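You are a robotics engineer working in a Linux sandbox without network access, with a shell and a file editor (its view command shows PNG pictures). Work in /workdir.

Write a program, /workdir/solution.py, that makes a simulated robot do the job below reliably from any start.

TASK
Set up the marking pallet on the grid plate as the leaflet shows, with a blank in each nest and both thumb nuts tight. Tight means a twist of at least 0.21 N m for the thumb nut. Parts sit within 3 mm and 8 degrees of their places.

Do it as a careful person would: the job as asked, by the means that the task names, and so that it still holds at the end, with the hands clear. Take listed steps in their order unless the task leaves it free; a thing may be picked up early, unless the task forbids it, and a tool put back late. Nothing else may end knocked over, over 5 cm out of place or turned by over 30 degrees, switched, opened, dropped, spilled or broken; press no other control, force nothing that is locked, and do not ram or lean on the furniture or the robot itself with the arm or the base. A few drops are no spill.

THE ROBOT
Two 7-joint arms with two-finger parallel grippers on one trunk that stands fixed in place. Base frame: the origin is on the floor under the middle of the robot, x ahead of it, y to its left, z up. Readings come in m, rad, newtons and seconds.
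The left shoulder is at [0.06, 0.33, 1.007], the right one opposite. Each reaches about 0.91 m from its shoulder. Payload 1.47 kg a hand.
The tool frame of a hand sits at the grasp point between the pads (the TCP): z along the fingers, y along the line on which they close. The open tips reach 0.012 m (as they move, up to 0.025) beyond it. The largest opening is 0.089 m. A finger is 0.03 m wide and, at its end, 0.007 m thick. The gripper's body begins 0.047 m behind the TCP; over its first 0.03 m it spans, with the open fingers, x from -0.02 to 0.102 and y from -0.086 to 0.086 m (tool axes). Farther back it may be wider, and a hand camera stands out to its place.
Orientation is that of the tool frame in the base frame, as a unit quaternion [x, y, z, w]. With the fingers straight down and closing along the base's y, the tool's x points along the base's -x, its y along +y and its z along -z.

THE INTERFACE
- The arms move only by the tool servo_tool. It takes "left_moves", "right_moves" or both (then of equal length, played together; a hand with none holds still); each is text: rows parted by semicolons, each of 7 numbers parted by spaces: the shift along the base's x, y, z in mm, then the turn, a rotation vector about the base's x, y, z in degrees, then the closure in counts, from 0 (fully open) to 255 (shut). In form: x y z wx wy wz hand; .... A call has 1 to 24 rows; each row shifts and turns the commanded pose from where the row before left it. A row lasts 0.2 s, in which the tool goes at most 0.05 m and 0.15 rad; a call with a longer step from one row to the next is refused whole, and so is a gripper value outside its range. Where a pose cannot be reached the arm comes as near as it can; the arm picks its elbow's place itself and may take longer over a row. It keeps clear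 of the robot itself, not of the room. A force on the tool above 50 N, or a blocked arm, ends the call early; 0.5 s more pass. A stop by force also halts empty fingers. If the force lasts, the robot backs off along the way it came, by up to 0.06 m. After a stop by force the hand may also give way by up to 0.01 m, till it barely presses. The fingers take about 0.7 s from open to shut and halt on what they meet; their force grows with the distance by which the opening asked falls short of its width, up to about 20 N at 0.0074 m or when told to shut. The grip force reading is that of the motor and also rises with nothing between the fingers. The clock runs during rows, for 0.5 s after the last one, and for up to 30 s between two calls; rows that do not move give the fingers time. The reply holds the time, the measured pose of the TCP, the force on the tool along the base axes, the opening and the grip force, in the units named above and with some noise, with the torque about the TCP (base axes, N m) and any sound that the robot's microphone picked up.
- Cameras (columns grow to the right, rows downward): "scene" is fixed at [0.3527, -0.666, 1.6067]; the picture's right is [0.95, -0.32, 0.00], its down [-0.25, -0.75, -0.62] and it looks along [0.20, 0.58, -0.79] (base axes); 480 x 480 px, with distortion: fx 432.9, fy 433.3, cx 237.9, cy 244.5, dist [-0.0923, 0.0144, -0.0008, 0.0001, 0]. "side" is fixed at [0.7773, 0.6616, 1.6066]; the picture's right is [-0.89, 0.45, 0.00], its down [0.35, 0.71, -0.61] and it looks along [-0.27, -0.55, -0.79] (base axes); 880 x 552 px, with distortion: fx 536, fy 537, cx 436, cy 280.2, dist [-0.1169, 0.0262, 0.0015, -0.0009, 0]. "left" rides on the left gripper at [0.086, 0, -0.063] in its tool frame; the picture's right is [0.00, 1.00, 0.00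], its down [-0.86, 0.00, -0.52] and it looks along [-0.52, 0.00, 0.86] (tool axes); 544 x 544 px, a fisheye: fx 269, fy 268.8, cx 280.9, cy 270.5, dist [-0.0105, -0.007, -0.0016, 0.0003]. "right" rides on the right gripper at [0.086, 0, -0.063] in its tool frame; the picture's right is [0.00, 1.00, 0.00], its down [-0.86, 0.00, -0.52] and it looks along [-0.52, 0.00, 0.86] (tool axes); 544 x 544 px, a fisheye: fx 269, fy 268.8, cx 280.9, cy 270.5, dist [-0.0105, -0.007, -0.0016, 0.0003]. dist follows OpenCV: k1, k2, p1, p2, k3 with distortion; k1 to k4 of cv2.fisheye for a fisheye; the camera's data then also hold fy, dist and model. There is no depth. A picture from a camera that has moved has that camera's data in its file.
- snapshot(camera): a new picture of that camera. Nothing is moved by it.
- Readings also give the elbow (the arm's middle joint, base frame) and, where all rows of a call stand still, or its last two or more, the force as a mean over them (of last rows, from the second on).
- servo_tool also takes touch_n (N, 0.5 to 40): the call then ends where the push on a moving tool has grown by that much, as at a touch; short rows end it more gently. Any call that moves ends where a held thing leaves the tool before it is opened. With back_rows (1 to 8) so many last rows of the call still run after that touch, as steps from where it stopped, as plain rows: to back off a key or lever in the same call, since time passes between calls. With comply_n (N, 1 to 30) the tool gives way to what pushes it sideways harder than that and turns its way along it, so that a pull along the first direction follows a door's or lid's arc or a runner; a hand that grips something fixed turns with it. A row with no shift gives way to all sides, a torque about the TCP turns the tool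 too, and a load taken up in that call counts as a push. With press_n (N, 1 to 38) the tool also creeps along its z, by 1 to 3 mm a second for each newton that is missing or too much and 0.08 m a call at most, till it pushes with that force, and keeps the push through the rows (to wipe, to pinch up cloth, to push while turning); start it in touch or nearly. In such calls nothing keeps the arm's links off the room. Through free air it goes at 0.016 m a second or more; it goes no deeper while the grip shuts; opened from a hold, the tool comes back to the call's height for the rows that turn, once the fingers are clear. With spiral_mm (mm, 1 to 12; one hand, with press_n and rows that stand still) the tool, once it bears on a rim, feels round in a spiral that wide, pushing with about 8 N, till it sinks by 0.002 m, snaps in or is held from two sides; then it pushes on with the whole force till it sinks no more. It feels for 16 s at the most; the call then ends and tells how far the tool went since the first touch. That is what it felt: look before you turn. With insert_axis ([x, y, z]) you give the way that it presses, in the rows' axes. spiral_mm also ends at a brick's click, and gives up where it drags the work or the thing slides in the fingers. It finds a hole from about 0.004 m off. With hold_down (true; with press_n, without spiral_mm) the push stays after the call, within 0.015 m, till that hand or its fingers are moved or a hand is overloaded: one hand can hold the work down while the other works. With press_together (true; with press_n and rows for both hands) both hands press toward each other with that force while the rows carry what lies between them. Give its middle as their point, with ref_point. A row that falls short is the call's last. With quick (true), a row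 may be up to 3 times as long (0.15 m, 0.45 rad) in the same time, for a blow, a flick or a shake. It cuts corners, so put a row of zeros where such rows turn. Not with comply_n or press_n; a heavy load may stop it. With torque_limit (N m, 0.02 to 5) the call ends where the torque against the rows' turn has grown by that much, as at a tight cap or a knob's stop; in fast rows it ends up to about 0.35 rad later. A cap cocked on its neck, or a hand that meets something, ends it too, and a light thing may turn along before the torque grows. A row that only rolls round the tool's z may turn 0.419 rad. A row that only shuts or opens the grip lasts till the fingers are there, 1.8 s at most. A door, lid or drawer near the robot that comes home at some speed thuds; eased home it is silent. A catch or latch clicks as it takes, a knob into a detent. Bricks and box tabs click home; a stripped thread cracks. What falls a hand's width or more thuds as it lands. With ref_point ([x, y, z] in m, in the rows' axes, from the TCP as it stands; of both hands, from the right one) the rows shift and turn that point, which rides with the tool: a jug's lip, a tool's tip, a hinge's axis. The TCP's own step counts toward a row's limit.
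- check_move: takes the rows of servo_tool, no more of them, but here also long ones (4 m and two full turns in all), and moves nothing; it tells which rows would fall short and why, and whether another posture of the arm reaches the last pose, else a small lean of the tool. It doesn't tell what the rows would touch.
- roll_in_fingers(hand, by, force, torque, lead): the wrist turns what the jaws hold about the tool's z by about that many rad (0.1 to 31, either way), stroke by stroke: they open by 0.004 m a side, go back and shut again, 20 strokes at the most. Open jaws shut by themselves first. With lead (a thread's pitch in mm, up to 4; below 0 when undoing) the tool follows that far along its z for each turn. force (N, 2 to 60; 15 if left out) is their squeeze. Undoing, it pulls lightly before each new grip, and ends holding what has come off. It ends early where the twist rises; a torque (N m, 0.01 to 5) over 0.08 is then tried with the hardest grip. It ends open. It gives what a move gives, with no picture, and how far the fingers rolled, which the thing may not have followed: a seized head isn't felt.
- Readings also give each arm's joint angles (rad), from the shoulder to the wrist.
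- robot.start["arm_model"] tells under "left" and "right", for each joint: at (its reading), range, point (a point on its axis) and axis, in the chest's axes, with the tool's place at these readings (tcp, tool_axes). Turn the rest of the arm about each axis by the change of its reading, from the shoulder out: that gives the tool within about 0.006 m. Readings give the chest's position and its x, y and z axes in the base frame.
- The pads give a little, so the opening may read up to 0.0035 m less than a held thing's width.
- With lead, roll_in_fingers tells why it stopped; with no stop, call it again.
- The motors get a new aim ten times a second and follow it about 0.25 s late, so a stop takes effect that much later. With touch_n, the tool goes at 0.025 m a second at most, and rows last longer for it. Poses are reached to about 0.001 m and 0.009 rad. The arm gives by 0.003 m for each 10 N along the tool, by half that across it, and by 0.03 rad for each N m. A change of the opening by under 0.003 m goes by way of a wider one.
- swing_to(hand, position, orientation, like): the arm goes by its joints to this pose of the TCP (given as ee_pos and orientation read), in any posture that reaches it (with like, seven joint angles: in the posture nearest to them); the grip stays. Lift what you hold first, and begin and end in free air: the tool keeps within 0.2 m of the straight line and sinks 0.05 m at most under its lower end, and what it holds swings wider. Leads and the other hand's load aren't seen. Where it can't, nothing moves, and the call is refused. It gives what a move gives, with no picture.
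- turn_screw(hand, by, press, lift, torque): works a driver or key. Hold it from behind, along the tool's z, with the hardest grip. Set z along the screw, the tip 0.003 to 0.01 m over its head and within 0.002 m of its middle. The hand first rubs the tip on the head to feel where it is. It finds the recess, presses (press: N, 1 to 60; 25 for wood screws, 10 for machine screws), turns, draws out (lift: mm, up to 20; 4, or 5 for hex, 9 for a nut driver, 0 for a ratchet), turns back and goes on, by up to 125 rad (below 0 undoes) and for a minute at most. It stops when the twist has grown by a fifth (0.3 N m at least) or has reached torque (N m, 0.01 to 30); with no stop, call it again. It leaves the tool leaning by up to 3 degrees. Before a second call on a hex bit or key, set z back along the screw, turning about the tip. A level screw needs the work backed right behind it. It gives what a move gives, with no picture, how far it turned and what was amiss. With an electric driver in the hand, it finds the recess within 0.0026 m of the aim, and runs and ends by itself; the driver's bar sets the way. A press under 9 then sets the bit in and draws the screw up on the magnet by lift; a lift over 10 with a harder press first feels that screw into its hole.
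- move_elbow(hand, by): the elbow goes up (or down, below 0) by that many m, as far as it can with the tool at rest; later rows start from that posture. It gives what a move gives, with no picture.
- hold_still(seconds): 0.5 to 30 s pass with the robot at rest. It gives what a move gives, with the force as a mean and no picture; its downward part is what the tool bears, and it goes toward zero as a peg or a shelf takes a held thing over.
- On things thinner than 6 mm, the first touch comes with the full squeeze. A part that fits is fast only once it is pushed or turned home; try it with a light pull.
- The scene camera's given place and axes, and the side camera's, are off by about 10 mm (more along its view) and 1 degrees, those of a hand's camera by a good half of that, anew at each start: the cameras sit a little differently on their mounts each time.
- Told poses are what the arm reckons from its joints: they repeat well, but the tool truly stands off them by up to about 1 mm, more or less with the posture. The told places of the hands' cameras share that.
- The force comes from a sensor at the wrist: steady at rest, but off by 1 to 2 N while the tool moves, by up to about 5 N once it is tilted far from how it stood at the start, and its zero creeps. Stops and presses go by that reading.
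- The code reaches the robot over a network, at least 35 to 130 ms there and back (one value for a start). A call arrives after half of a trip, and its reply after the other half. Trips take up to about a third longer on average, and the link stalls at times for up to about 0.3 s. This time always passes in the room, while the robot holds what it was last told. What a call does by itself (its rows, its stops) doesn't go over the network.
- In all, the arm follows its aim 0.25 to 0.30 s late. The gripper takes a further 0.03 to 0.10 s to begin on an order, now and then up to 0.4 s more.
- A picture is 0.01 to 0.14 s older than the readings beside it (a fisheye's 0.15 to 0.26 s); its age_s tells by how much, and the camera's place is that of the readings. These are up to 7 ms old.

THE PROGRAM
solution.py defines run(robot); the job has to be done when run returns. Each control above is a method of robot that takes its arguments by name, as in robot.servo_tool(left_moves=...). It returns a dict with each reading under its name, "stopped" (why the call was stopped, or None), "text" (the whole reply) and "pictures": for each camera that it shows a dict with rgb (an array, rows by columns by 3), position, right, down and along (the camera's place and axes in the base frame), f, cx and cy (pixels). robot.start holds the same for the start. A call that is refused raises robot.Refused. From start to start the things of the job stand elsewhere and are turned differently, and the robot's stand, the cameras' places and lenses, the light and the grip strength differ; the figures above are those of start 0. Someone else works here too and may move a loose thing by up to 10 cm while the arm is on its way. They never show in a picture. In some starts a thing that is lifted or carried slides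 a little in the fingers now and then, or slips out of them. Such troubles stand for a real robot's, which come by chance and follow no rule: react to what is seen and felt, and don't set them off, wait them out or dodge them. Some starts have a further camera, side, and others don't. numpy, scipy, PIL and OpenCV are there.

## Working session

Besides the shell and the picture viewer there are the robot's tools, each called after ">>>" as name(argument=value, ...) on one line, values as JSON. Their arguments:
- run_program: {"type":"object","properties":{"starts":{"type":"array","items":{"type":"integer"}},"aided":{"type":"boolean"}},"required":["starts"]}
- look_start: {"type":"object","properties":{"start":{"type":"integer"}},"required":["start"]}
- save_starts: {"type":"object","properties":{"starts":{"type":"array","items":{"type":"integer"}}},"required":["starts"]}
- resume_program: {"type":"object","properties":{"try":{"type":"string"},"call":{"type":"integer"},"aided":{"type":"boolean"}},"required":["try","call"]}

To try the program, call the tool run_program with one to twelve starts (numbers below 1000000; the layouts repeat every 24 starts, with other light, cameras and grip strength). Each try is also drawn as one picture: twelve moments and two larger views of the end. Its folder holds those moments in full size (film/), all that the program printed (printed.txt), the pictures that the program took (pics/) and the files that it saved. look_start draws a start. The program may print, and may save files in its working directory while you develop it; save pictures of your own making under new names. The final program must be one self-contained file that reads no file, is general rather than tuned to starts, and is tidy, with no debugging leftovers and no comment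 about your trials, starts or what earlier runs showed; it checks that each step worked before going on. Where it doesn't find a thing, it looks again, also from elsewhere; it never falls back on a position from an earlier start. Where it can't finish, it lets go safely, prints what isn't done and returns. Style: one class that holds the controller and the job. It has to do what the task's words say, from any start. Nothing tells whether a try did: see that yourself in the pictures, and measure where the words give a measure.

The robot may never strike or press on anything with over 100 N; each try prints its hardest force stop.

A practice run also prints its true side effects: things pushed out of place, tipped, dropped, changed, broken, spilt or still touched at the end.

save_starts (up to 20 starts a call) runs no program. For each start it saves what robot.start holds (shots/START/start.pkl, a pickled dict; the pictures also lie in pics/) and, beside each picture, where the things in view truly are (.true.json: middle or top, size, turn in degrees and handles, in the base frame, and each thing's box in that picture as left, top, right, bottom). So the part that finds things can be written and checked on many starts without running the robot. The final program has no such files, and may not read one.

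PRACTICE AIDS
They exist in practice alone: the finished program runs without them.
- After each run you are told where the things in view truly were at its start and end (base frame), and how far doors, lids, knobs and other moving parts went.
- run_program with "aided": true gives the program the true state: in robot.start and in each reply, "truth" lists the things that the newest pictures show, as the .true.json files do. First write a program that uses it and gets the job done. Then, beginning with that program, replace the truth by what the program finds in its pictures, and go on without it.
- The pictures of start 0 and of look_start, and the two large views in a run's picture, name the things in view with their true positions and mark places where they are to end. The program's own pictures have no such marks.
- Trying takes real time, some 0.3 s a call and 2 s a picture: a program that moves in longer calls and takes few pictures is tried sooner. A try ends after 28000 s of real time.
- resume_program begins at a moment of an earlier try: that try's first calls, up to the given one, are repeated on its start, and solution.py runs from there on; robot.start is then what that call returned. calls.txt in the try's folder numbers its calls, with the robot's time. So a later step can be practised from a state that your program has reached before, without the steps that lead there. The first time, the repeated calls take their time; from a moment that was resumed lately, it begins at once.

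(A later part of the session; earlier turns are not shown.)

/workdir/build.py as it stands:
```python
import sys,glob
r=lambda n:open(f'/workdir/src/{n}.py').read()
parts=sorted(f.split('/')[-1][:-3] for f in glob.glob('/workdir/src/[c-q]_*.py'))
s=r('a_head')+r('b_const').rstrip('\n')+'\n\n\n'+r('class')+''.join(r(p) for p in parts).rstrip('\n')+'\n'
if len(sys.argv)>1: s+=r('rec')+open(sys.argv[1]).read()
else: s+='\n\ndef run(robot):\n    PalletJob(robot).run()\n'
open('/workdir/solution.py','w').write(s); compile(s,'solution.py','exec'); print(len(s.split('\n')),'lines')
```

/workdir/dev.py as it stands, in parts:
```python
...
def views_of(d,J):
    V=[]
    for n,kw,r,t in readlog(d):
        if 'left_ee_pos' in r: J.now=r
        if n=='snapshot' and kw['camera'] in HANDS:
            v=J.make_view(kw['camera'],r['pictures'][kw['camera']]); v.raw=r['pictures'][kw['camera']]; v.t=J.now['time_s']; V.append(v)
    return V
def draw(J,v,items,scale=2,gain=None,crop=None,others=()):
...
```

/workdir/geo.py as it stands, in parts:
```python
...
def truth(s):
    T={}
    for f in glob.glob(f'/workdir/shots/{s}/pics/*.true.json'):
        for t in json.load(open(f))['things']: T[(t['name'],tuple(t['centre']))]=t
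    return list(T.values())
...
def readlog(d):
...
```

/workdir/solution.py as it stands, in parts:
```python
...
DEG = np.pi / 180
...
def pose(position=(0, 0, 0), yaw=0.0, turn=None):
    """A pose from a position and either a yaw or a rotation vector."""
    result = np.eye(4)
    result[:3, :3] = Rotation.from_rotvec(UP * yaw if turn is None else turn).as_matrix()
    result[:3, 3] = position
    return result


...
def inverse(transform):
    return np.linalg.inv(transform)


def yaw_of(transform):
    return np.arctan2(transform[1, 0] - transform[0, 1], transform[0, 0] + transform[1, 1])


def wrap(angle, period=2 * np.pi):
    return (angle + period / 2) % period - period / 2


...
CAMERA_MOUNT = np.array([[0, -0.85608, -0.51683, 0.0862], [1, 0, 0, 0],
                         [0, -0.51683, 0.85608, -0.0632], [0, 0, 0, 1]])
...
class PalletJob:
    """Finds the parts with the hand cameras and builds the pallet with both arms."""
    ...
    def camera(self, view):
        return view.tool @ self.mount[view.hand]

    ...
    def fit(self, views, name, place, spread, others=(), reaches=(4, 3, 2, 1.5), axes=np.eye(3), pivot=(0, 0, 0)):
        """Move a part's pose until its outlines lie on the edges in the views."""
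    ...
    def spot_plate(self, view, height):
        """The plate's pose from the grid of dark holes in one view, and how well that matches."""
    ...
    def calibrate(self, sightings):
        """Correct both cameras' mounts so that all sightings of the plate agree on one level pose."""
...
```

>>> run_program(starts=[0,1,3,5,7,8,10,11,13,15,19,22])

```text
start 0: the program ran to its end; ended at 75 s after 38 calls; force stops 0; side effects: none; picture: runs/007_start0/film.png
truly, at the start (base frame, m): grid plate middle [0.698, 0.04, 0.771], turned -90.0 degrees; locating pin middle [0.764, -0.152, 0.755], turned -127.0 degrees; locating pin middle [0.719, -0.379, 0.755], turned -43.0 degrees; locating pin middle [0.735, -0.282, 0.755], turned -116.0 degrees; locating pin middle [0.64, -0.231, 0.755], turned -162.0 degrees; locating pin middle [0.787, -0.228, 0.755], turned -30.0 degrees; locating pin middle [0.839, 0.068, 0.755], turned -94.0 degrees; camera target middle [0.858, -0.309, 0.753], turned -111.0 degrees; camera target middle [0.686, -0.152, 0.753], turned -34.0 degrees; round nest middle [0.807, 0.319, 0.747], turned -84.0 degrees; cylinder cap middle [0.58, 0.379, 0.75], turned 55.0 degrees; oblong nest middle [0.678, 0.402, 0.747], turned -52.0 degrees; spool cover middle [0.501, 0.436, 0.75], turned -5.0 degrees; hexagon nest middle [0.752, 0.239, 0.747], turned -92.0 degrees; gland blank middle [0.588, 0.31, 0.75], turned 91.0 degrees; marking mask middle [0.534, 0.095, 0.749], turned -93.0 degrees
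truly, at the end (base frame, m): grid plate middle [0.698, 0.04, 0.771], turned -90.0 degrees; locating pin middle [0.764, -0.152, 0.755], turned -127.0 degrees; locating pin middle [0.719, -0.379, 0.755], turned -43.0 degrees; locating pin middle [0.735, -0.282, 0.755], turned -116.0 degrees; locating pin middle [0.64, -0.231, 0.755], turned -162.0 degrees; locating pin middle [0.787, -0.228, 0.755], turned -30.0 degrees; locating pin middle [0.839, 0.068, 0.755], turned -94.0 degrees; camera target middle [0.858, -0.309, 0.753], turned -111.0 degrees; camera target middle [0.686, -0.152, 0.753], turned -34.0 degrees; round nest middle [0.807, 0.319, 0.747], turned -84.0 degrees; cylinder cap middle [0.58, 0.379, 0.75], turned 55.0 degrees; oblong nest middle [0.678, 0.402, 0.747], turned -52.0 degrees; spool cover middle [0.501, 0.436, 0.75], turned -5.0 degrees; hexagon nest middle [0.752, 0.239, 0.747], turned -92.0 degrees; gland blank middle [0.588, 0.31, 0.75], turned 91.0 degrees; marking mask middle [0.534, 0.095, 0.749], turned -93.0 degrees
[8, 31, 9, 4, 12, 30, 9, 2] [0.6967121  0.03657737 0.76      ] 90.27090213373185

start 1: the program ran to its end; ended at 73 s after 37 calls; force stops 0; side effects: none; picture: runs/007_start1/film.png
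truly, at the start (base frame, m): grid plate middle [0.612, 0.112, 0.771], turned 85.0 degrees; locating pin middle [0.625, -0.129, 0.755], turned 151.0 degrees; locating pin middle [0.507, -0.04, 0.755], turned -16.0 degrees; locating pin middle [0.463, -0.077, 0.755], turned -24.0 degrees; locating pin middle [0.769, -0.127, 0.755], turned -47.0 degrees; locating pin middle [0.632, -0.283, 0.755], turned -37.0 degrees; locating pin middle [0.434, -0.209, 0.755], turned 69.0 degrees; camera target middle [0.495, -0.276, 0.753], turned 45.0 degrees; camera target middle [0.708, -0.161, 0.753], turned -36.0 degrees; round nest middle [0.756, 0.429, 0.747], turned -107.0 degrees; cylinder cap middle [0.635, 0.441, 0.75], turned 48.0 degrees; oblong nest middle [0.835, 0.537, 0.747], turned -115.0 degrees; spool cover middle [0.469, 0.425, 0.75], turned 52.0 degrees; hexagon nest middle [0.609, 0.353, 0.747], turned 66.0 degrees; gland blank middle [0.559, 0.45, 0.75], turned -46.0 degrees; marking mask middle [0.465, 0.227, 0.749], turned 97.0 degrees
truly, at the end (base frame, m): grid plate middle [0.612, 0.112, 0.771], turned 85.0 degrees; locating pin middle [0.625, -0.129, 0.755], turned 151.0 degrees; locating pin middle [0.507, -0.04, 0.755], turned -16.0 degrees; locating pin middle [0.463, -0.077, 0.755], turned -24.0 degrees; locating pin middle [0.769, -0.127, 0.755], turned -47.0 degrees; locating pin middle [0.632, -0.283, 0.755], turned -37.0 degrees; locating pin middle [0.434, -0.209, 0.755], turned 69.0 degrees; camera target middle [0.495, -0.276, 0.753], turned 45.0 degrees; camera target middle [0.708, -0.161, 0.753], turned -36.0 degrees; round nest middle [0.756, 0.429, 0.747], turned -107.0 degrees; cylinder cap middle [0.635, 0.441, 0.75], turned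 48.0 degrees; oblong nest middle [0.835, 0.537, 0.747], turned -115.0 degrees; spool cover middle [0.469, 0.425, 0.75], turned 52.0 degrees; hexagon nest middle [0.609, 0.353, 0.747], turned 66.0 degrees; gland blank middle [0.559, 0.45, 0.75], turned -46.0 degrees; marking mask middle [0.465, 0.227, 0.749], turned 97.0 degrees
[5, 3, 3, 5, 31, 21, 19, 14] [0.61858908 0.11508112 0.76      ] 84.85785376883572

start 3: the program ran to its end; ended at 75 s after 37 calls; force stops 0; side effects: none; picture: runs/007_start3/film.png
truly, at the start (base frame, m): grid plate middle [0.524, 0.05, 0.771], turned 116.0 degrees; locating pin middle [0.459, -0.208, 0.755], turned 26.0 degrees; locating pin middle [0.297, -0.132, 0.755], turned 36.0 degrees; locating pin middle [0.274, -0.204, 0.755], turned -158.0 degrees; locating pin middle [0.641, -0.149, 0.755], turned 10.0 degrees; locating pin middle [0.432, -0.254, 0.755], turned -134.0 degrees; locating pin middle [0.293, -0.017, 0.755], turned -54.0 degrees; camera target middle [0.513, -0.275, 0.753], turned -26.0 degrees; camera target middle [0.278, -0.059, 0.753], turned -49.0 degrees; round nest middle [0.588, 0.359, 0.747], turned 58.0 degrees; cylinder cap middle [0.304, 0.393, 0.75], turned -68.0 degrees; oblong nest middle [0.493, 0.502, 0.747], turned 113.0 degrees; spool cover middle [0.719, 0.389, 0.75], turned -156.0 degrees; hexagon nest middle [0.387, 0.471, 0.747], turned 9.0 degrees; gland blank middle [0.477, 0.368, 0.75], turned 152.0 degrees; marking mask middle [0.351, 0.053, 0.749], turned -93.0 degrees
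truly, at the end (base frame, m): grid plate middle [0.524, 0.05, 0.771], turned 116.0 degrees; locating pin middle [0.459, -0.208, 0.755], turned 26.0 degrees; locating pin middle [0.297, -0.132, 0.755], turned 36.0 degrees; locating pin middle [0.274, -0.204, 0.755], turned -158.0 degrees; locating pin middle [0.641, -0.149, 0.755], turned 10.0 degrees; locating pin middle [0.432, -0.254, 0.755], turned -134.0 degrees; locating pin middle [0.293, -0.017, 0.755], turned -54.0 degrees; camera target middle [0.513, -0.275, 0.753], turned -26.0 degrees; camera target middle [0.278, -0.059, 0.753], turned -49.0 degrees; round nest middle [0.588, 0.359, 0.747], turned 58.0 degrees; cylinder cap middle [0.304, 0.393, 0.75], turned -68.0 degrees; oblong nest middle [0.493, 0.502, 0.747], turned 113.0 degrees; spool cover middle [0.719, 0.389, 0.75], turned -156.0 degrees; hexagon nest middle [0.387, 0.471, 0.747], turned 9.0 degrees; gland blank middle [0.477, 0.368, 0.75], turned 152.0 degrees; marking mask middle [0.351, 0.053, 0.749], turned -93.0 degrees
[31, 30, 2, 8, 31, 17, 3, 8] [0.52732194 0.04789425 0.76      ] -64.63839375622308

start 5: the program ran to its end; ended at 74 s after 38 calls; force stops 0; side effects: none; picture: runs/007_start5/film.png
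truly, at the start (base frame, m): grid plate middle [0.607, 0.021, 0.771], turned -85.0 degrees; locating pin middle [0.59, -0.349, 0.755], turned 43.0 degrees; locating pin middle [0.469, -0.409, 0.755], turned 27.0 degrees; locating pin middle [0.576, -0.165, 0.755], turned 32.0 degrees; locating pin middle [0.69, -0.377, 0.755], turned -9.0 degrees; locating pin middle [0.5, -0.157, 0.755], turned -92.0 degrees; locating pin middle [0.556, -0.409, 0.755], turned 93.0 degrees; camera target middle [0.669, -0.167, 0.753], turned -13.0 degrees; camera target middle [0.423, -0.019, 0.753], turned 173.0 degrees; round nest middle [0.762, 0.089, 0.747], turned 176.0 degrees; cylinder cap middle [0.538, 0.299, 0.75], turned 165.0 degrees; oblong nest middle [0.774, 0.428, 0.747], turned -10.0 degrees; spool cover middle [0.605, 0.275, 0.75], turned -37.0 degrees; hexagon nest middle [0.744, 0.247, 0.747], turned -61.0 degrees; gland blank middle [0.58, 0.392, 0.75], turned -139.0 degrees; marking mask middle [0.486, 0.023, 0.749], turned -90.0 degrees
truly, at the end (base frame, m): grid plate middle [0.607, 0.021, 0.771], turned -85.0 degrees; locating pin middle [0.59, -0.349, 0.755], turned 43.0 degrees; locating pin middle [0.469, -0.409, 0.755], turned 27.0 degrees; locating pin middle [0.576, -0.165, 0.755], turned 32.0 degrees; locating pin middle [0.69, -0.377, 0.755], turned -9.0 degrees; locating pin middle [0.5, -0.157, 0.755], turned -92.0 degrees; locating pin middle [0.556, -0.409, 0.755], turned 93.0 degrees; camera target middle [0.669, -0.167, 0.753], turned -13.0 degrees; camera target middle [0.423, -0.019, 0.753], turned 173.0 degrees; round nest middle [0.762, 0.089, 0.747], turned 176.0 degrees; cylinder cap middle [0.538, 0.299, 0.75], turned 165.0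 degrees; oblong nest middle [0.774, 0.428, 0.747], turned -10.0 degrees; spool cover middle [0.605, 0.275, 0.75], turned -37.0 degrees; hexagon nest middle [0.744, 0.247, 0.747], turned -61.0 degrees; gland blank middle [0.58, 0.392, 0.75], turned -139.0 degrees; marking mask middle [0.486, 0.023, 0.749], turned -90.0 degrees
[30, 29, 14, 10, 23, 29, 0, 2] [0.59892743 0.01705455 0.76      ] -83.72714636401665

start 7: the program ran to its end; ended at 76 s after 38 calls; force stops 0; side effects: none; picture: runs/007_start7/film.png
truly, at the start (base frame, m): grid plate middle [0.645, 0.131, 0.771], turned -86.0 degrees; locating pin middle [0.711, -0.213, 0.755], turned -80.0 degrees; locating pin middle [0.614, -0.041, 0.755], turned 88.0 degrees; locating pin middle [0.63, -0.133, 0.755], turned -116.0 degrees; locating pin middle [0.788, -0.167, 0.755], turned 107.0 degrees; locating pin middle [0.516, -0.347, 0.755], turned 83.0 degrees; locating pin middle [0.718, -0.135, 0.755], turned -53.0 degrees; camera target middle [0.667, -0.145, 0.753], turned -127.0 degrees; camera target middle [0.724, -0.09, 0.753], turned 75.0 degrees; round nest middle [0.793, 0.376, 0.747], turned -7.0 degrees; cylinder cap middle [0.505, 0.481, 0.75], turned -157.0 degrees; oblong nest middle [0.608, 0.464, 0.747], turned 1.0 degrees; spool cover middle [0.495, 0.365, 0.75], turned -111.0 degrees; hexagon nest middle [0.662, 0.347, 0.747], turned 71.0 degrees; gland blank middle [0.487, 0.297, 0.75], turned 110.0 degrees; marking mask middle [0.464, 0.069, 0.749], turned -85.0 degrees
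truly, at the end (base frame, m): grid plate middle [0.645, 0.131, 0.771], turned -86.0 degrees; locating pin middle [0.711, -0.213, 0.755], turned -80.0 degrees; locating pin middle [0.614, -0.041, 0.755], turned 88.0 degrees; locating pin middle [0.63, -0.133, 0.755], turned -116.0 degrees; locating pin middle [0.788, -0.167, 0.755], turned 107.0 degrees; locating pin middle [0.516, -0.347, 0.755], turned 83.0 degrees; locating pin middle [0.718, -0.135, 0.755], turned -53.0 degrees; camera target middle [0.667, -0.145, 0.753], turned -127.0 degrees; camera target middle [0.724, -0.09, 0.753], turned 75.0 degrees; round nest middle [0.793, 0.376, 0.747], turned -7.0 degrees; cylinder cap middle [0.505, 0.481, 0.75], turned -157.0 degrees; oblong nest middle [0.608, 0.464, 0.747], turned 1.0 degrees; spool cover middle [0.495, 0.365, 0.75], turned -111.0 degrees; hexagon nest middle [0.662, 0.347, 0.747], turned 71.0 degrees; gland blank middle [0.487, 0.297, 0.75], turned 110.0 degrees; marking mask middle [0.464, 0.069, 0.749], turned -85.0 degrees
[9, 31, 2, 2, 28, 25, 21, 15] [0.64426124 0.12864762 0.76      ] -85.96139404626204

start 8: the program ran to its end; ended at 72 s after 37 calls; force stops 0; side effects: none; picture: runs/007_start8/film.png
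truly, at the start (base frame, m): grid plate middle [0.696, 0.034, 0.771], turned -86.0 degrees; locating pin middle [0.715, -0.278, 0.755], turned -126.0 degrees; locating pin middle [0.516, -0.152, 0.755], turned 75.0 degrees; locating pin middle [0.549, -0.408, 0.755], turned -81.0 degrees; locating pin middle [0.702, -0.189, 0.755], turned 42.0 degrees; locating pin middle [0.726, -0.315, 0.755], turned 162.0 degrees; locating pin middle [0.635, -0.24, 0.755], turned 61.0 degrees; camera target middle [0.443, -0.135, 0.753], turned 47.0 degrees; camera target middle [0.437, -0.069, 0.753], turned 117.0 degrees; round nest middle [0.595, 0.289, 0.747], turned -65.0 degrees; cylinder cap middle [0.459, 0.453, 0.75], turned 46.0 degrees; oblong nest middle [0.714, 0.415, 0.747], turned -112.0 degrees; spool cover middle [0.482, 0.257, 0.75], turned 29.0 degrees; hexagon nest middle [0.87, 0.361, 0.747], turned -166.0 degrees; gland blank middle [0.773, 0.29, 0.75], turned 167.0 degrees; marking mask middle [0.504, 0.05, 0.749], turned -94.0 degrees
truly, at the end (base frame, m): grid plate middle [0.696, 0.034, 0.771], turned -86.0 degrees; locating pin middle [0.715, -0.278, 0.755], turned -126.0 degrees; locating pin middle [0.516, -0.152, 0.755], turned 75.0 degrees; locating pin middle [0.549, -0.408, 0.755], turned -81.0 degrees; locating pin middle [0.702, -0.189, 0.755], turned 42.0 degrees; locating pin middle [0.726, -0.315, 0.755], turned 162.0 degrees; locating pin middle [0.635, -0.24, 0.755], turned 61.0 degrees; camera target middle [0.443, -0.135, 0.753], turned 47.0 degrees; camera target middle [0.437, -0.069, 0.753], turned 117.0 degrees; round nest middle [0.595, 0.289, 0.747], turned -65.0 degrees; cylinder cap middle [0.459, 0.453, 0.75], turned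 46.0 degrees; oblong nest middle [0.714, 0.415, 0.747], turned -112.0 degrees; spool cover middle [0.482, 0.257, 0.75], turned 29.0 degrees; hexagon nest middle [0.87, 0.361, 0.747], turned -166.0 degrees; gland blank middle [0.773, 0.29, 0.75], turned 167.0 degrees; marking mask middle [0.504, 0.05, 0.749], turned -94.0 degrees
[4, 30, 7, 4, 10, 30, 8, 2] [0.69347745 0.0382087  0.76      ] -85.95774886703947

start 10: the program ran to its end; ended at 76 s after 38 calls; force stops 0; side effects: none; picture: runs/007_start10/film.png
truly, at the start (base frame, m): grid plate middle [0.659, 0.205, 0.771], turned -92.0 degrees; locating pin middle [0.587, -0.11, 0.755], turned -165.0 degrees; locating pin middle [0.432, 0.126, 0.755], turned 50.0 degrees; locating pin middle [0.582, -0.179, 0.755], turned 126.0 degrees; locating pin middle [0.795, -0.177, 0.755], turned 48.0 degrees; locating pin middle [0.708, 0.022, 0.755], turned -123.0 degrees; locating pin middle [0.449, 0.084, 0.755], turned -108.0 degrees; camera target middle [0.437, 0.049, 0.753], turned 146.0 degrees; camera target middle [0.628, -0.028, 0.753], turned 10.0 degrees; round nest middle [0.779, 0.275, 0.747], turned -14.0 degrees; cylinder cap middle [0.687, 0.505, 0.75], turned -18.0 degrees; oblong nest middle [0.86, 0.517, 0.747], turned 35.0 degrees; spool cover middle [0.489, 0.402, 0.75], turned -134.0 degrees; hexagon nest middle [0.616, 0.412, 0.747], turned -91.0 degrees; gland blank middle [0.561, 0.593, 0.75], turned -35.0 degrees; marking mask middle [0.524, 0.138, 0.749], turned -102.0 degrees
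truly, at the end (base frame, m): grid plate middle [0.659, 0.205, 0.771], turned -92.0 degrees; locating pin middle [0.587, -0.11, 0.755], turned -165.0 degrees; locating pin middle [0.432, 0.126, 0.755], turned 50.0 degrees; locating pin middle [0.582, -0.179, 0.755], turned 126.0 degrees; locating pin middle [0.795, -0.177, 0.755], turned 48.0 degrees; locating pin middle [0.708, 0.022, 0.755], turned -123.0 degrees; locating pin middle [0.449, 0.084, 0.755], turned -108.0 degrees; camera target middle [0.437, 0.049, 0.753], turned 146.0 degrees; camera target middle [0.628, -0.028, 0.753], turned 10.0 degrees; round nest middle [0.779, 0.275, 0.747], turned -14.0 degrees; cylinder cap middle [0.687, 0.505, 0.75], turned -18.0 degrees; oblong nest middle [0.86, 0.517, 0.747], turned 35.0 degrees; spool cover middle [0.489, 0.402, 0.75], turned -134.0 degrees; hexagon nest middle [0.616, 0.412, 0.747], turned -91.0 degrees; gland blank middle [0.561, 0.593, 0.75], turned -35.0 degrees; marking mask middle [0.524, 0.138, 0.749], turned -102.0 degrees
[3, 23, 3, 3, 30, 28, 30, 23] [0.65501066 0.20770445 0.76      ] 87.70599098078222

start 11: the program ran to its end; ended at 75 s after 37 calls; force stops 0; side effects: none; picture: runs/007_start11/film.png
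truly, at the start (base frame, m): grid plate middle [0.672, 0.127, 0.771], turned -89.0 degrees; locating pin middle [0.55, -0.37, 0.755], turned -95.0 degrees; locating pin middle [0.814, 0.032, 0.755], turned -125.0 degrees; locating pin middle [0.916, -0.176, 0.755], turned 99.0 degrees; locating pin middle [0.657, -0.345, 0.755], turned 55.0 degrees; locating pin middle [0.561, -0.033, 0.755], turned 24.0 degrees; locating pin middle [0.734, -0.294, 0.755], turned -99.0 degrees; camera target middle [0.696, -0.132, 0.753], turned 178.0 degrees; camera target middle [0.607, -0.362, 0.753], turned 137.0 degrees; round nest middle [0.508, 0.373, 0.747], turned -161.0 degrees; cylinder cap middle [0.872, 0.368, 0.75], turned 51.0 degrees; oblong nest middle [0.693, 0.487, 0.747], turned -106.0 degrees; spool cover middle [0.593, 0.448, 0.75], turned -4.0 degrees; hexagon nest middle [0.85, 0.473, 0.747], turned -47.0 degrees; gland blank middle [0.742, 0.362, 0.75], turned 35.0 degrees; marking mask middle [0.546, 0.15, 0.749], turned -88.0 degrees
truly, at the end (base frame, m): grid plate middle [0.672, 0.127, 0.771], turned -89.0 degrees; locating pin middle [0.55, -0.37, 0.755], turned -95.0 degrees; locating pin middle [0.814, 0.032, 0.755], turned -125.0 degrees; locating pin middle [0.916, -0.176, 0.755], turned 99.0 degrees; locating pin middle [0.657, -0.345, 0.755], turned 55.0 degrees; locating pin middle [0.561, -0.033, 0.755], turned 24.0 degrees; locating pin middle [0.734, -0.294, 0.755], turned -99.0 degrees; camera target middle [0.696, -0.132, 0.753], turned 178.0 degrees; camera target middle [0.607, -0.362, 0.753], turned 137.0 degrees; round nest middle [0.508, 0.373, 0.747], turned -161.0 degrees; cylinder cap middle [0.872, 0.368, 0.75], turned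 51.0 degrees; oblong nest middle [0.693, 0.487, 0.747], turned -106.0 degrees; spool cover middle [0.593, 0.448, 0.75], turned -4.0 degrees; hexagon nest middle [0.85, 0.473, 0.747], turned -47.0 degrees; gland blank middle [0.742, 0.362, 0.75], turned 35.0 degrees; marking mask middle [0.546, 0.15, 0.749], turned -88.0 degrees
[4, 29, 3, 5, 24, 27, 19, 13] [0.67286279 0.14576797 0.76      ] 90.76971903153914

start 13: the program ran to its end; ended at 74 s after 37 calls; force stops 0; side effects: none; picture: runs/007_start13/film.png
truly, at the start (base frame, m): grid plate middle [0.648, -0.01, 0.771], turned -90.0 degrees; locating pin middle [0.703, -0.193, 0.755], turned -121.0 degrees; locating pin middle [0.624, -0.2, 0.755], turned -36.0 degrees; locating pin middle [0.651, -0.281, 0.755], turned -95.0 degrees; locating pin middle [0.774, -0.192, 0.755], turned -80.0 degrees; locating pin middle [0.448, -0.076, 0.755], turned -48.0 degrees; locating pin middle [0.612, -0.266, 0.755], turned -136.0 degrees; camera target middle [0.739, -0.198, 0.753], turned 86.0 degrees; camera target middle [0.667, -0.21, 0.753], turned -119.0 degrees; round nest middle [0.648, 0.254, 0.747], turned -23.0 degrees; cylinder cap middle [0.467, 0.206, 0.75], turned 159.0 degrees; oblong nest middle [0.529, 0.349, 0.747], turned 69.0 degrees; spool cover middle [0.731, 0.33, 0.75], turned 101.0 degrees; hexagon nest middle [0.775, 0.165, 0.747], turned 2.0 degrees; gland blank middle [0.524, 0.25, 0.75], turned 172.0 degrees; marking mask middle [0.513, -0.012, 0.749], turned -92.0 degrees
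truly, at the end (base frame, m): grid plate middle [0.648, -0.01, 0.771], turned -90.0 degrees; locating pin middle [0.703, -0.193, 0.755], turned -121.0 degrees; locating pin middle [0.624, -0.2, 0.755], turned -36.0 degrees; locating pin middle [0.651, -0.281, 0.755], turned -95.0 degrees; locating pin middle [0.774, -0.192, 0.755], turned -80.0 degrees; locating pin middle [0.448, -0.076, 0.755], turned -48.0 degrees; locating pin middle [0.612, -0.266, 0.755], turned -136.0 degrees; camera target middle [0.739, -0.198, 0.753], turned 86.0 degrees; camera target middle [0.667, -0.21, 0.753], turned -119.0 degrees; round nest middle [0.648, 0.254, 0.747], turned -23.0 degrees; cylinder cap middle [0.467, 0.206, 0.75], turned 159.0 degrees; oblong nest middle [0.529, 0.349, 0.747], turned 69.0 degrees; spool cover middle [0.731, 0.33, 0.75], turned 101.0 degrees; hexagon nest middle [0.775, 0.165, 0.747], turned 2.0 degrees; gland blank middle [0.524, 0.25, 0.75], turned 172.0 degrees; marking mask middle [0.513, -0.012, 0.749], turned -92.0 degrees
[25, 25, 17, 13, 16, 31, 0, 3] [ 0.64745724 -0.01318404  0.76      ] -89.50428385804561

start 15: the program ran to its end; ended at 72 s after 37 calls; force stops 0; side effects: none; picture: runs/007_start15/film.png
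truly, at the start (base frame, m): grid plate middle [0.635, 0.042, 0.771], turned -87.0 degrees; locating pin middle [0.64, -0.28, 0.755], turned -40.0 degrees; locating pin middle [0.61, -0.319, 0.755], turned 125.0 degrees; locating pin middle [0.57, -0.179, 0.755], turned -28.0 degrees; locating pin middle [0.514, -0.361, 0.755], turned 172.0 degrees; locating pin middle [0.667, -0.159, 0.755], turned 73.0 degrees; locating pin middle [0.441, 0.024, 0.755], turned 42.0 degrees; camera target middle [0.904, -0.301, 0.753], turned -41.0 degrees; camera target middle [0.626, -0.171, 0.753], turned -114.0 degrees; round nest middle [0.583, 0.402, 0.747], turned -68.0 degrees; cylinder cap middle [0.742, 0.25, 0.75], turned -18.0 degrees; oblong nest middle [0.734, 0.386, 0.747], turned 13.0 degrees; spool cover middle [0.748, 0.08, 0.75], turned -61.0 degrees; hexagon nest middle [0.565, 0.267, 0.747], turned 48.0 degrees; gland blank middle [0.461, 0.424, 0.75], turned -176.0 degrees; marking mask middle [0.497, 0.048, 0.749], turned -87.0 degrees
truly, at the end (base frame, m): grid plate middle [0.635, 0.042, 0.771], turned -87.0 degrees; locating pin middle [0.64, -0.28, 0.755], turned -40.0 degrees; locating pin middle [0.61, -0.319, 0.755], turned 125.0 degrees; locating pin middle [0.57, -0.179, 0.755], turned -28.0 degrees; locating pin middle [0.514, -0.361, 0.755], turned 172.0 degrees; locating pin middle [0.667, -0.159, 0.755], turned 73.0 degrees; locating pin middle [0.441, 0.024, 0.755], turned 42.0 degrees; camera target middle [0.904, -0.301, 0.753], turned -41.0 degrees; camera target middle [0.626, -0.171, 0.753], turned -114.0 degrees; round nest middle [0.583, 0.402, 0.747], turned -68.0 degrees; cylinder cap middle [0.742, 0.25, 0.75], turned -18.0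 degrees; oblong nest middle [0.734, 0.386, 0.747], turned 13.0 degrees; spool cover middle [0.748, 0.08, 0.75], turned -61.0 degrees; hexagon nest middle [0.565, 0.267, 0.747], turned 48.0 degrees; gland blank middle [0.461, 0.424, 0.75], turned -176.0 degrees; marking mask middle [0.497, 0.048, 0.749], turned -87.0 degrees
[22, 29, 12, 6, 24, 27, 10, 2] [0.63772065 0.03991372 0.76      ] -86.68121968261602

start 19: the program ran to its end; ended at 73 s after 37 calls; force stops 0; side effects: none; picture: runs/007_start19/film.png
truly, at the start (base frame, m): grid plate middle [0.512, 0.063, 0.771], turned 10.0 degrees; locating pin middle [0.567, -0.096, 0.755], turned 89.0 degrees; locating pin middle [0.694, -0.039, 0.755], turned -30.0 degrees; locating pin middle [0.518, -0.132, 0.755], turned -161.0 degrees; locating pin middle [0.566, -0.194, 0.755], turned -133.0 degrees; locating pin middle [0.409, -0.334, 0.755], turned 175.0 degrees; locating pin middle [0.689, -0.003, 0.755], turned 131.0 degrees; camera target middle [0.768, -0.092, 0.753], turned -84.0 degrees; camera target middle [0.557, -0.244, 0.753], turned -164.0 degrees; round nest middle [0.556, 0.375, 0.747], turned 96.0 degrees; cylinder cap middle [0.471, 0.208, 0.75], turned 89.0 degrees; oblong nest middle [0.699, 0.495, 0.747], turned 3.0 degrees; spool cover middle [0.702, 0.373, 0.75], turned -176.0 degrees; hexagon nest middle [0.568, 0.259, 0.747], turned 69.0 degrees; gland blank middle [0.581, 0.475, 0.75], turned 60.0 degrees; marking mask middle [0.406, 0.327, 0.749], turned 93.0 degrees
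truly, at the end (base frame, m): grid plate middle [0.512, 0.063, 0.771], turned 10.0 degrees; locating pin middle [0.567, -0.096, 0.755], turned 89.0 degrees; locating pin middle [0.694, -0.039, 0.755], turned -30.0 degrees; locating pin middle [0.518, -0.132, 0.755], turned -161.0 degrees; locating pin middle [0.566, -0.194, 0.755], turned -133.0 degrees; locating pin middle [0.409, -0.334, 0.755], turned 175.0 degrees; locating pin middle [0.689, -0.003, 0.755], turned 131.0 degrees; camera target middle [0.768, -0.092, 0.753], turned -84.0 degrees; camera target middle [0.557, -0.244, 0.753], turned -164.0 degrees; round nest middle [0.556, 0.375, 0.747], turned 96.0 degrees; cylinder cap middle [0.471, 0.208, 0.75], turned 89.0 degrees; oblong nest middle [0.699, 0.495, 0.747], turned 3.0 degrees; spool cover middle [0.702, 0.373, 0.75], turned -176.0 degrees; hexagon nest middle [0.568, 0.259, 0.747], turned 69.0 degrees; gland blank middle [0.581, 0.475, 0.75], turned 60.0 degrees; marking mask middle [0.406, 0.327, 0.749], turned 93.0 degrees
[29, 25, 0, 3, 31, 16, 9, 9] [0.5090356  0.06785117 0.76      ] 10.291331892694586

start 22: the program ran to its end; ended at 74 s after 37 calls; force stops 0; side effects: none; picture: runs/007_start22/film.png
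truly, at the start (base frame, m): grid plate middle [0.739, 0.108, 0.771], turned -85.0 degrees; locating pin middle [0.643, 0.039, 0.755], turned 140.0 degrees; locating pin middle [0.615, 0.115, 0.755], turned 173.0 degrees; locating pin middle [0.58, -0.079, 0.755], turned -32.0 degrees; locating pin middle [0.489, -0.141, 0.755], turned 83.0 degrees; locating pin middle [0.728, -0.231, 0.755], turned -52.0 degrees; locating pin middle [0.566, -0.31, 0.755], turned 151.0 degrees; camera target middle [0.669, -0.079, 0.753], turned 178.0 degrees; camera target middle [0.876, -0.178, 0.753], turned 141.0 degrees; round nest middle [0.611, 0.343, 0.747], turned 162.0 degrees; cylinder cap middle [0.523, 0.327, 0.75], turned 62.0 degrees; oblong nest middle [0.753, 0.442, 0.747], turned 81.0 degrees; spool cover middle [0.593, 0.507, 0.75], turned 72.0 degrees; hexagon nest middle [0.754, 0.338, 0.747], turned -52.0 degrees; gland blank middle [0.612, 0.184, 0.75], turned -2.0 degrees; marking mask middle [0.543, 0.09, 0.749], turned -90.0 degrees
truly, at the end (base frame, m): grid plate middle [0.739, 0.108, 0.771], turned -85.0 degrees; locating pin middle [0.643, 0.039, 0.755], turned 140.0 degrees; locating pin middle [0.615, 0.115, 0.755], turned 173.0 degrees; locating pin middle [0.58, -0.079, 0.755], turned -32.0 degrees; locating pin middle [0.489, -0.141, 0.755], turned 83.0 degrees; locating pin middle [0.728, -0.231, 0.755], turned -52.0 degrees; locating pin middle [0.566, -0.31, 0.755], turned 151.0 degrees; camera target middle [0.669, -0.079, 0.753], turned 178.0 degrees; camera target middle [0.876, -0.178, 0.753], turned 141.0 degrees; round nest middle [0.611, 0.343, 0.747], turned 162.0 degrees; cylinder cap middle [0.523, 0.327, 0.75], turned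 62.0 degrees; oblong nest middle [0.753, 0.442, 0.747], turned 81.0 degrees; spool cover middle [0.593, 0.507, 0.75], turned 72.0 degrees; hexagon nest middle [0.754, 0.338, 0.747], turned -52.0 degrees; gland blank middle [0.612, 0.184, 0.75], turned -2.0 degrees; marking mask middle [0.543, 0.09, 0.749], turned -90.0 degrees
[3, 31, 3, 3, 9, 31, 17, 6] [0.73953434 0.10870573 0.76      ] -85.4804018354802
```

```bash
cd /workdir
cat > t1.py <<'E'
from dev import *
import time,pickle
for s in (0,1,3,5,7,8,10,11,13,15,19,22):
    d=f'runs/007_start{s}'
    J=PalletJob(); V=views_of(d,J); t=time.time()
    tr=[x for x in truth(s) if x['name']=='grid plate'][0]
    P=pose([*tr['centre'][:2],0.76],tr['yaw']*DEG)
    sight=[];sup=[]
    for v in V[8:]:
        p,n=J.spot_plate(v,0.76)
        if abs(wrap(yaw_of(p)-yaw_of(P)))>1.5: p=p@pose(yaw=np.pi)
        k=np.round((inverse(p)@P)[0,3]/0.025); p=p@pose([k*0.025,0,0])
        f=J.fit([v],'plate',p,[.01]*3+[.03]*3,reaches=(6,5,4,3,2,1.5))
        sup.append(f'{n}/{int(k)}/{f.support:.2f}')
        sight.append((v.hand,v.tool,inverse(J.camera(v))@f.pose))
    Q,r=J.calibrate(sight); e=(Q[:3,3]-P[:3,3])*1000
    s2=[(h,pose(v.raw['position']-T[:3,:3]@CAMERA_MOUNT[:3,3],turn=Rotation.from_matrix(T[:3,:3]).as_rotvec()),c) for (h,T,c),v in zip(sight,V[8:])]
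    M=J.mount; Q2,r2=J.calibrate(s2)
    print(s,' '.join(sup),e,round(np.std(r.fun[12:])*.4,2),(Q2[:3,3]-P[:3,3])*1000,round(np.std(r2.fun[12:])*.4,2),r.x[[0,1,2,6,7,8]]*1000)
    pickle.dump((M,Q),open(d+'/cal.pkl','wb'))
for n,kw,r,t in readlog('runs/007_start10'):
    if n=='servo_tool':
        h=list(kw)[0].split('_')[0]; print(h[0],np.array(r[h+'_joint angles']),end=' | ')
E
python3 t1.py
```

```text
0 30/0/0.89 31/0/0.89 31/0/0.90 31/0/0.79 31/0/0.91 31/0/0.91 31/0/0.90 30/0/0.79 [-1.09  0.59 -1.32] 0.25 [-0.46  0.84 -1.57] 0.4 [-4.59 -0.22  0.87  3.08 -6.06 -1.95]
1 31/0/0.93 31/0/0.94 30/0/0.94 30/0/0.91 4/5/0.10 5/7/0.16 4/8/0.13 5/8/0.10 [-1.28  0.36  1.36] 22.8 [-1.14  0.02  3.33] 22.79 [18.6   7.36  3.18  2.52  4.61  4.44]
3 30/0/0.82 31/0/0.83 29/0/0.70 30/0/0.84 31/0/0.91 31/0/0.90 29/0/0.91 31/0/0.89 [ 0.36 -0.29  2.13] 0.2 [-0.43 -0.15  1.64] 0.2 [-2.7  -0.28  0.35 -5.54  3.79  3.37]
5 3/1/0.15 4/-2/0.13 3/1/0.13 3/-3/0.11 31/0/0.89 31/0/0.89 31/0/0.89 31/0/0.82 [11.91  5.97 -8.37] 35.92 [ 9.36  6.07 -1.79] 35.9 [ -7.95 -10.91   6.49  -9.19  37.09  28.23]
7 31/0/0.94 31/0/0.92 31/0/0.93 31/0/0.92 31/0/0.84 31/0/0.89 31/0/0.90 31/0/0.81 [-0.13  0.5   0.13] 0.21 [-0.9   0.97 -0.35] 0.24 [ 1.84 -1.59 -5.95 -4.17 -0.35 -9.48]
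8 31/0/0.88 31/0/0.90 31/0/0.89 31/0/0.85 3/1/0.19 16/0/0.26 3/-1/0.14 4/-9/0.21 [-0.59 -0.21  0.26] 30.51 [-1.71  0.09 -0.1 ] 30.53 [-2.57  8.67  5.12  1.37  0.94  0.17]
10 31/0/0.84 31/0/0.85 30/0/0.85 31/0/0.85 31/0/0.74 23/0/0.84 31/0/0.79 30/0/0.71 [-0.51 -0.2   0.39] 0.24 [ 0.14 -0.41  0.21] 0.31 [ 1.72  1.14  1.9  -1.85 -4.49 -1.18]
11 31/0/0.94 30/0/0.94 31/0/0.93 30/0/0.91 3/8/0.04 29/0/0.92 3/-7/0.15 4/-10/0.15 [ 0.24 -1.7   0.1 ] 50.62 [ 1.5  -0.71 -0.06] 50.82 [ 6.61  9.12  4.57  0.66 -0.73  1.23]
13 31/0/0.94 31/0/0.93 31/0/0.94 31/0/0.89 30/0/0.92 31/0/0.93 31/0/0.93 31/0/0.90 [-0.3   0.03  0.13] 0.08 [-0.71 -0.17 -0.52] 0.22 [ 0.57  1.48 -6.29  2.53 -0.67  3.  ]
15 31/0/0.92 31/0/0.94 31/0/0.92 31/0/0.89 31/0/0.92 31/0/0.92 31/0/0.92 31/0/0.91 [-0.52  0.2  -0.13] 0.11 [-1.22  0.16 -1.03] 0.21 [-0.18 -0.87 -4.31  1.43  0.98  2.47]
19 31/0/0.94 31/0/0.90 23/-1/0.57 31/0/0.92 31/0/0.92 31/0/0.93 31/0/0.84 31/0/0.88 [-0.28  0.28 -0.31] 0.11 [-0.95  0.24 -0.66] 0.29 [-2.4   7.42  5.24  1.7  -0.58 -8.61]
22 31/0/0.90 31/0/0.92 31/0/0.91 31/0/0.85 30/0/0.82 27/0/0.93 31/0/0.90 30/0/0.81 [-0.1  -0.23  0.25] 0.14 [ 0.55 -0.45  0.72] 0.26 [ 0.4   0.87  3.35  3.18  2.26 -6.35]
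r [ 0.78 -0.05 -0.25  2.31 -0.02  0.74  0.01] | r [ 0.54  0.39 -0.13  2.07  0.38  0.02 -0.31] | r [ 0.13  0.34 -0.13  2.16  0.47 -0.01 -0.39] | r [ 0.41 -0.2  -0.47  2.45 -0.14  0.74  0.1 ] | r [ 0.2  -0.2  -0.72  2.16 -0.14  1.14  0.12] | l [ 1.1  -0.17 -0.68  2.4  -0.16  0.74  0.12] | l [ 0.66  0.37 -0.31  2.1   0.82  0.04 -0.68] | l [ 0.31  0.4  -0.41  2.06  0.93  0.08 -0.75] | l [ 0.81 -0.27 -1.04  2.39 -0.34  0.77  0.26] | l [ 0.64 -0.35 -1.09  2.15 -0.33  1.18  0.27] | l [ 0.89  0.8  -0.87  1.49  0.64  1.16  1.38] | l [ 0.85  0.39 -0.72  1.96  0.34  0.91 -0.23] | l [ 0.52  0.32 -0.26  2.23  0.87 -0.01 -0.72] | l [ 0.29  0.62 -0.17  1.48  0.12  1.04 -1.81] | l [ 0.14 -0.18 -0.67  2.16 -0.12  1.13  0.1 ] | r [ 0.87  0.74 -0.31  1.28  0.23  1.16  1.46] | r [ 0.96  0.85 -0.28  1.12  0.23  1.2   1.64] | r [ 0.68  0.86 -0.03  1.08  0.02  1.2  -0.01] | r [ 0.73  0.73 -0.01  1.57  0.02  0.23 -0.02] | r [ 0.46  0.89  0.43  1.1  -0.35  1.22 -1.58] | r [-0.35 -0.16 -0.2   2.17 -0.04  1.12  0.02] | r [-0.35 -0.15 -0.2   2.17 -0.04  1.12  0.02] | 
```

```bash
cd /workdir && ls && wc -l src/* x/* && cat build.py
```

```text
base.py
build.py
cal0.py
cal3.npy
dev.py
geo.py
mont.py
pics
runs
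shots
solution.py
src
start0
t1.py
v
x
   89 src/a_head.py
   41 src/b_const.py
  157 src/c_vision.py
   12 src/class.py
   22 src/d_hand.py
   59 src/e_plate.py
   70 src/h_motion.py
   31 src/m0.py
   16 src/rec.py
   30 x/collect.py
  527 total
import sys,glob
r=lambda n:open(f'/workdir/src/{n}.py').read()
parts=sorted(f.split('/')[-1][:-3] for f in glob.glob('/workdir/src/[c-q]_*.py'))
s=r('a_head')+r('b_const').rstrip('\n')+'\n\n\n'+r('class')+''.join(r(p) for p in parts).rstrip('\n')+'\n'
if len(sys.argv)>1: s+=r('rec')+open(sys.argv[1]).read()
else: s+='\n\ndef run(robot):\n    PalletJob(robot).run()\n'
open('/workdir/solution.py','w').write(s); compile(s,'solution.py','exec'); print(len(s.split('\n')),'lines')
```

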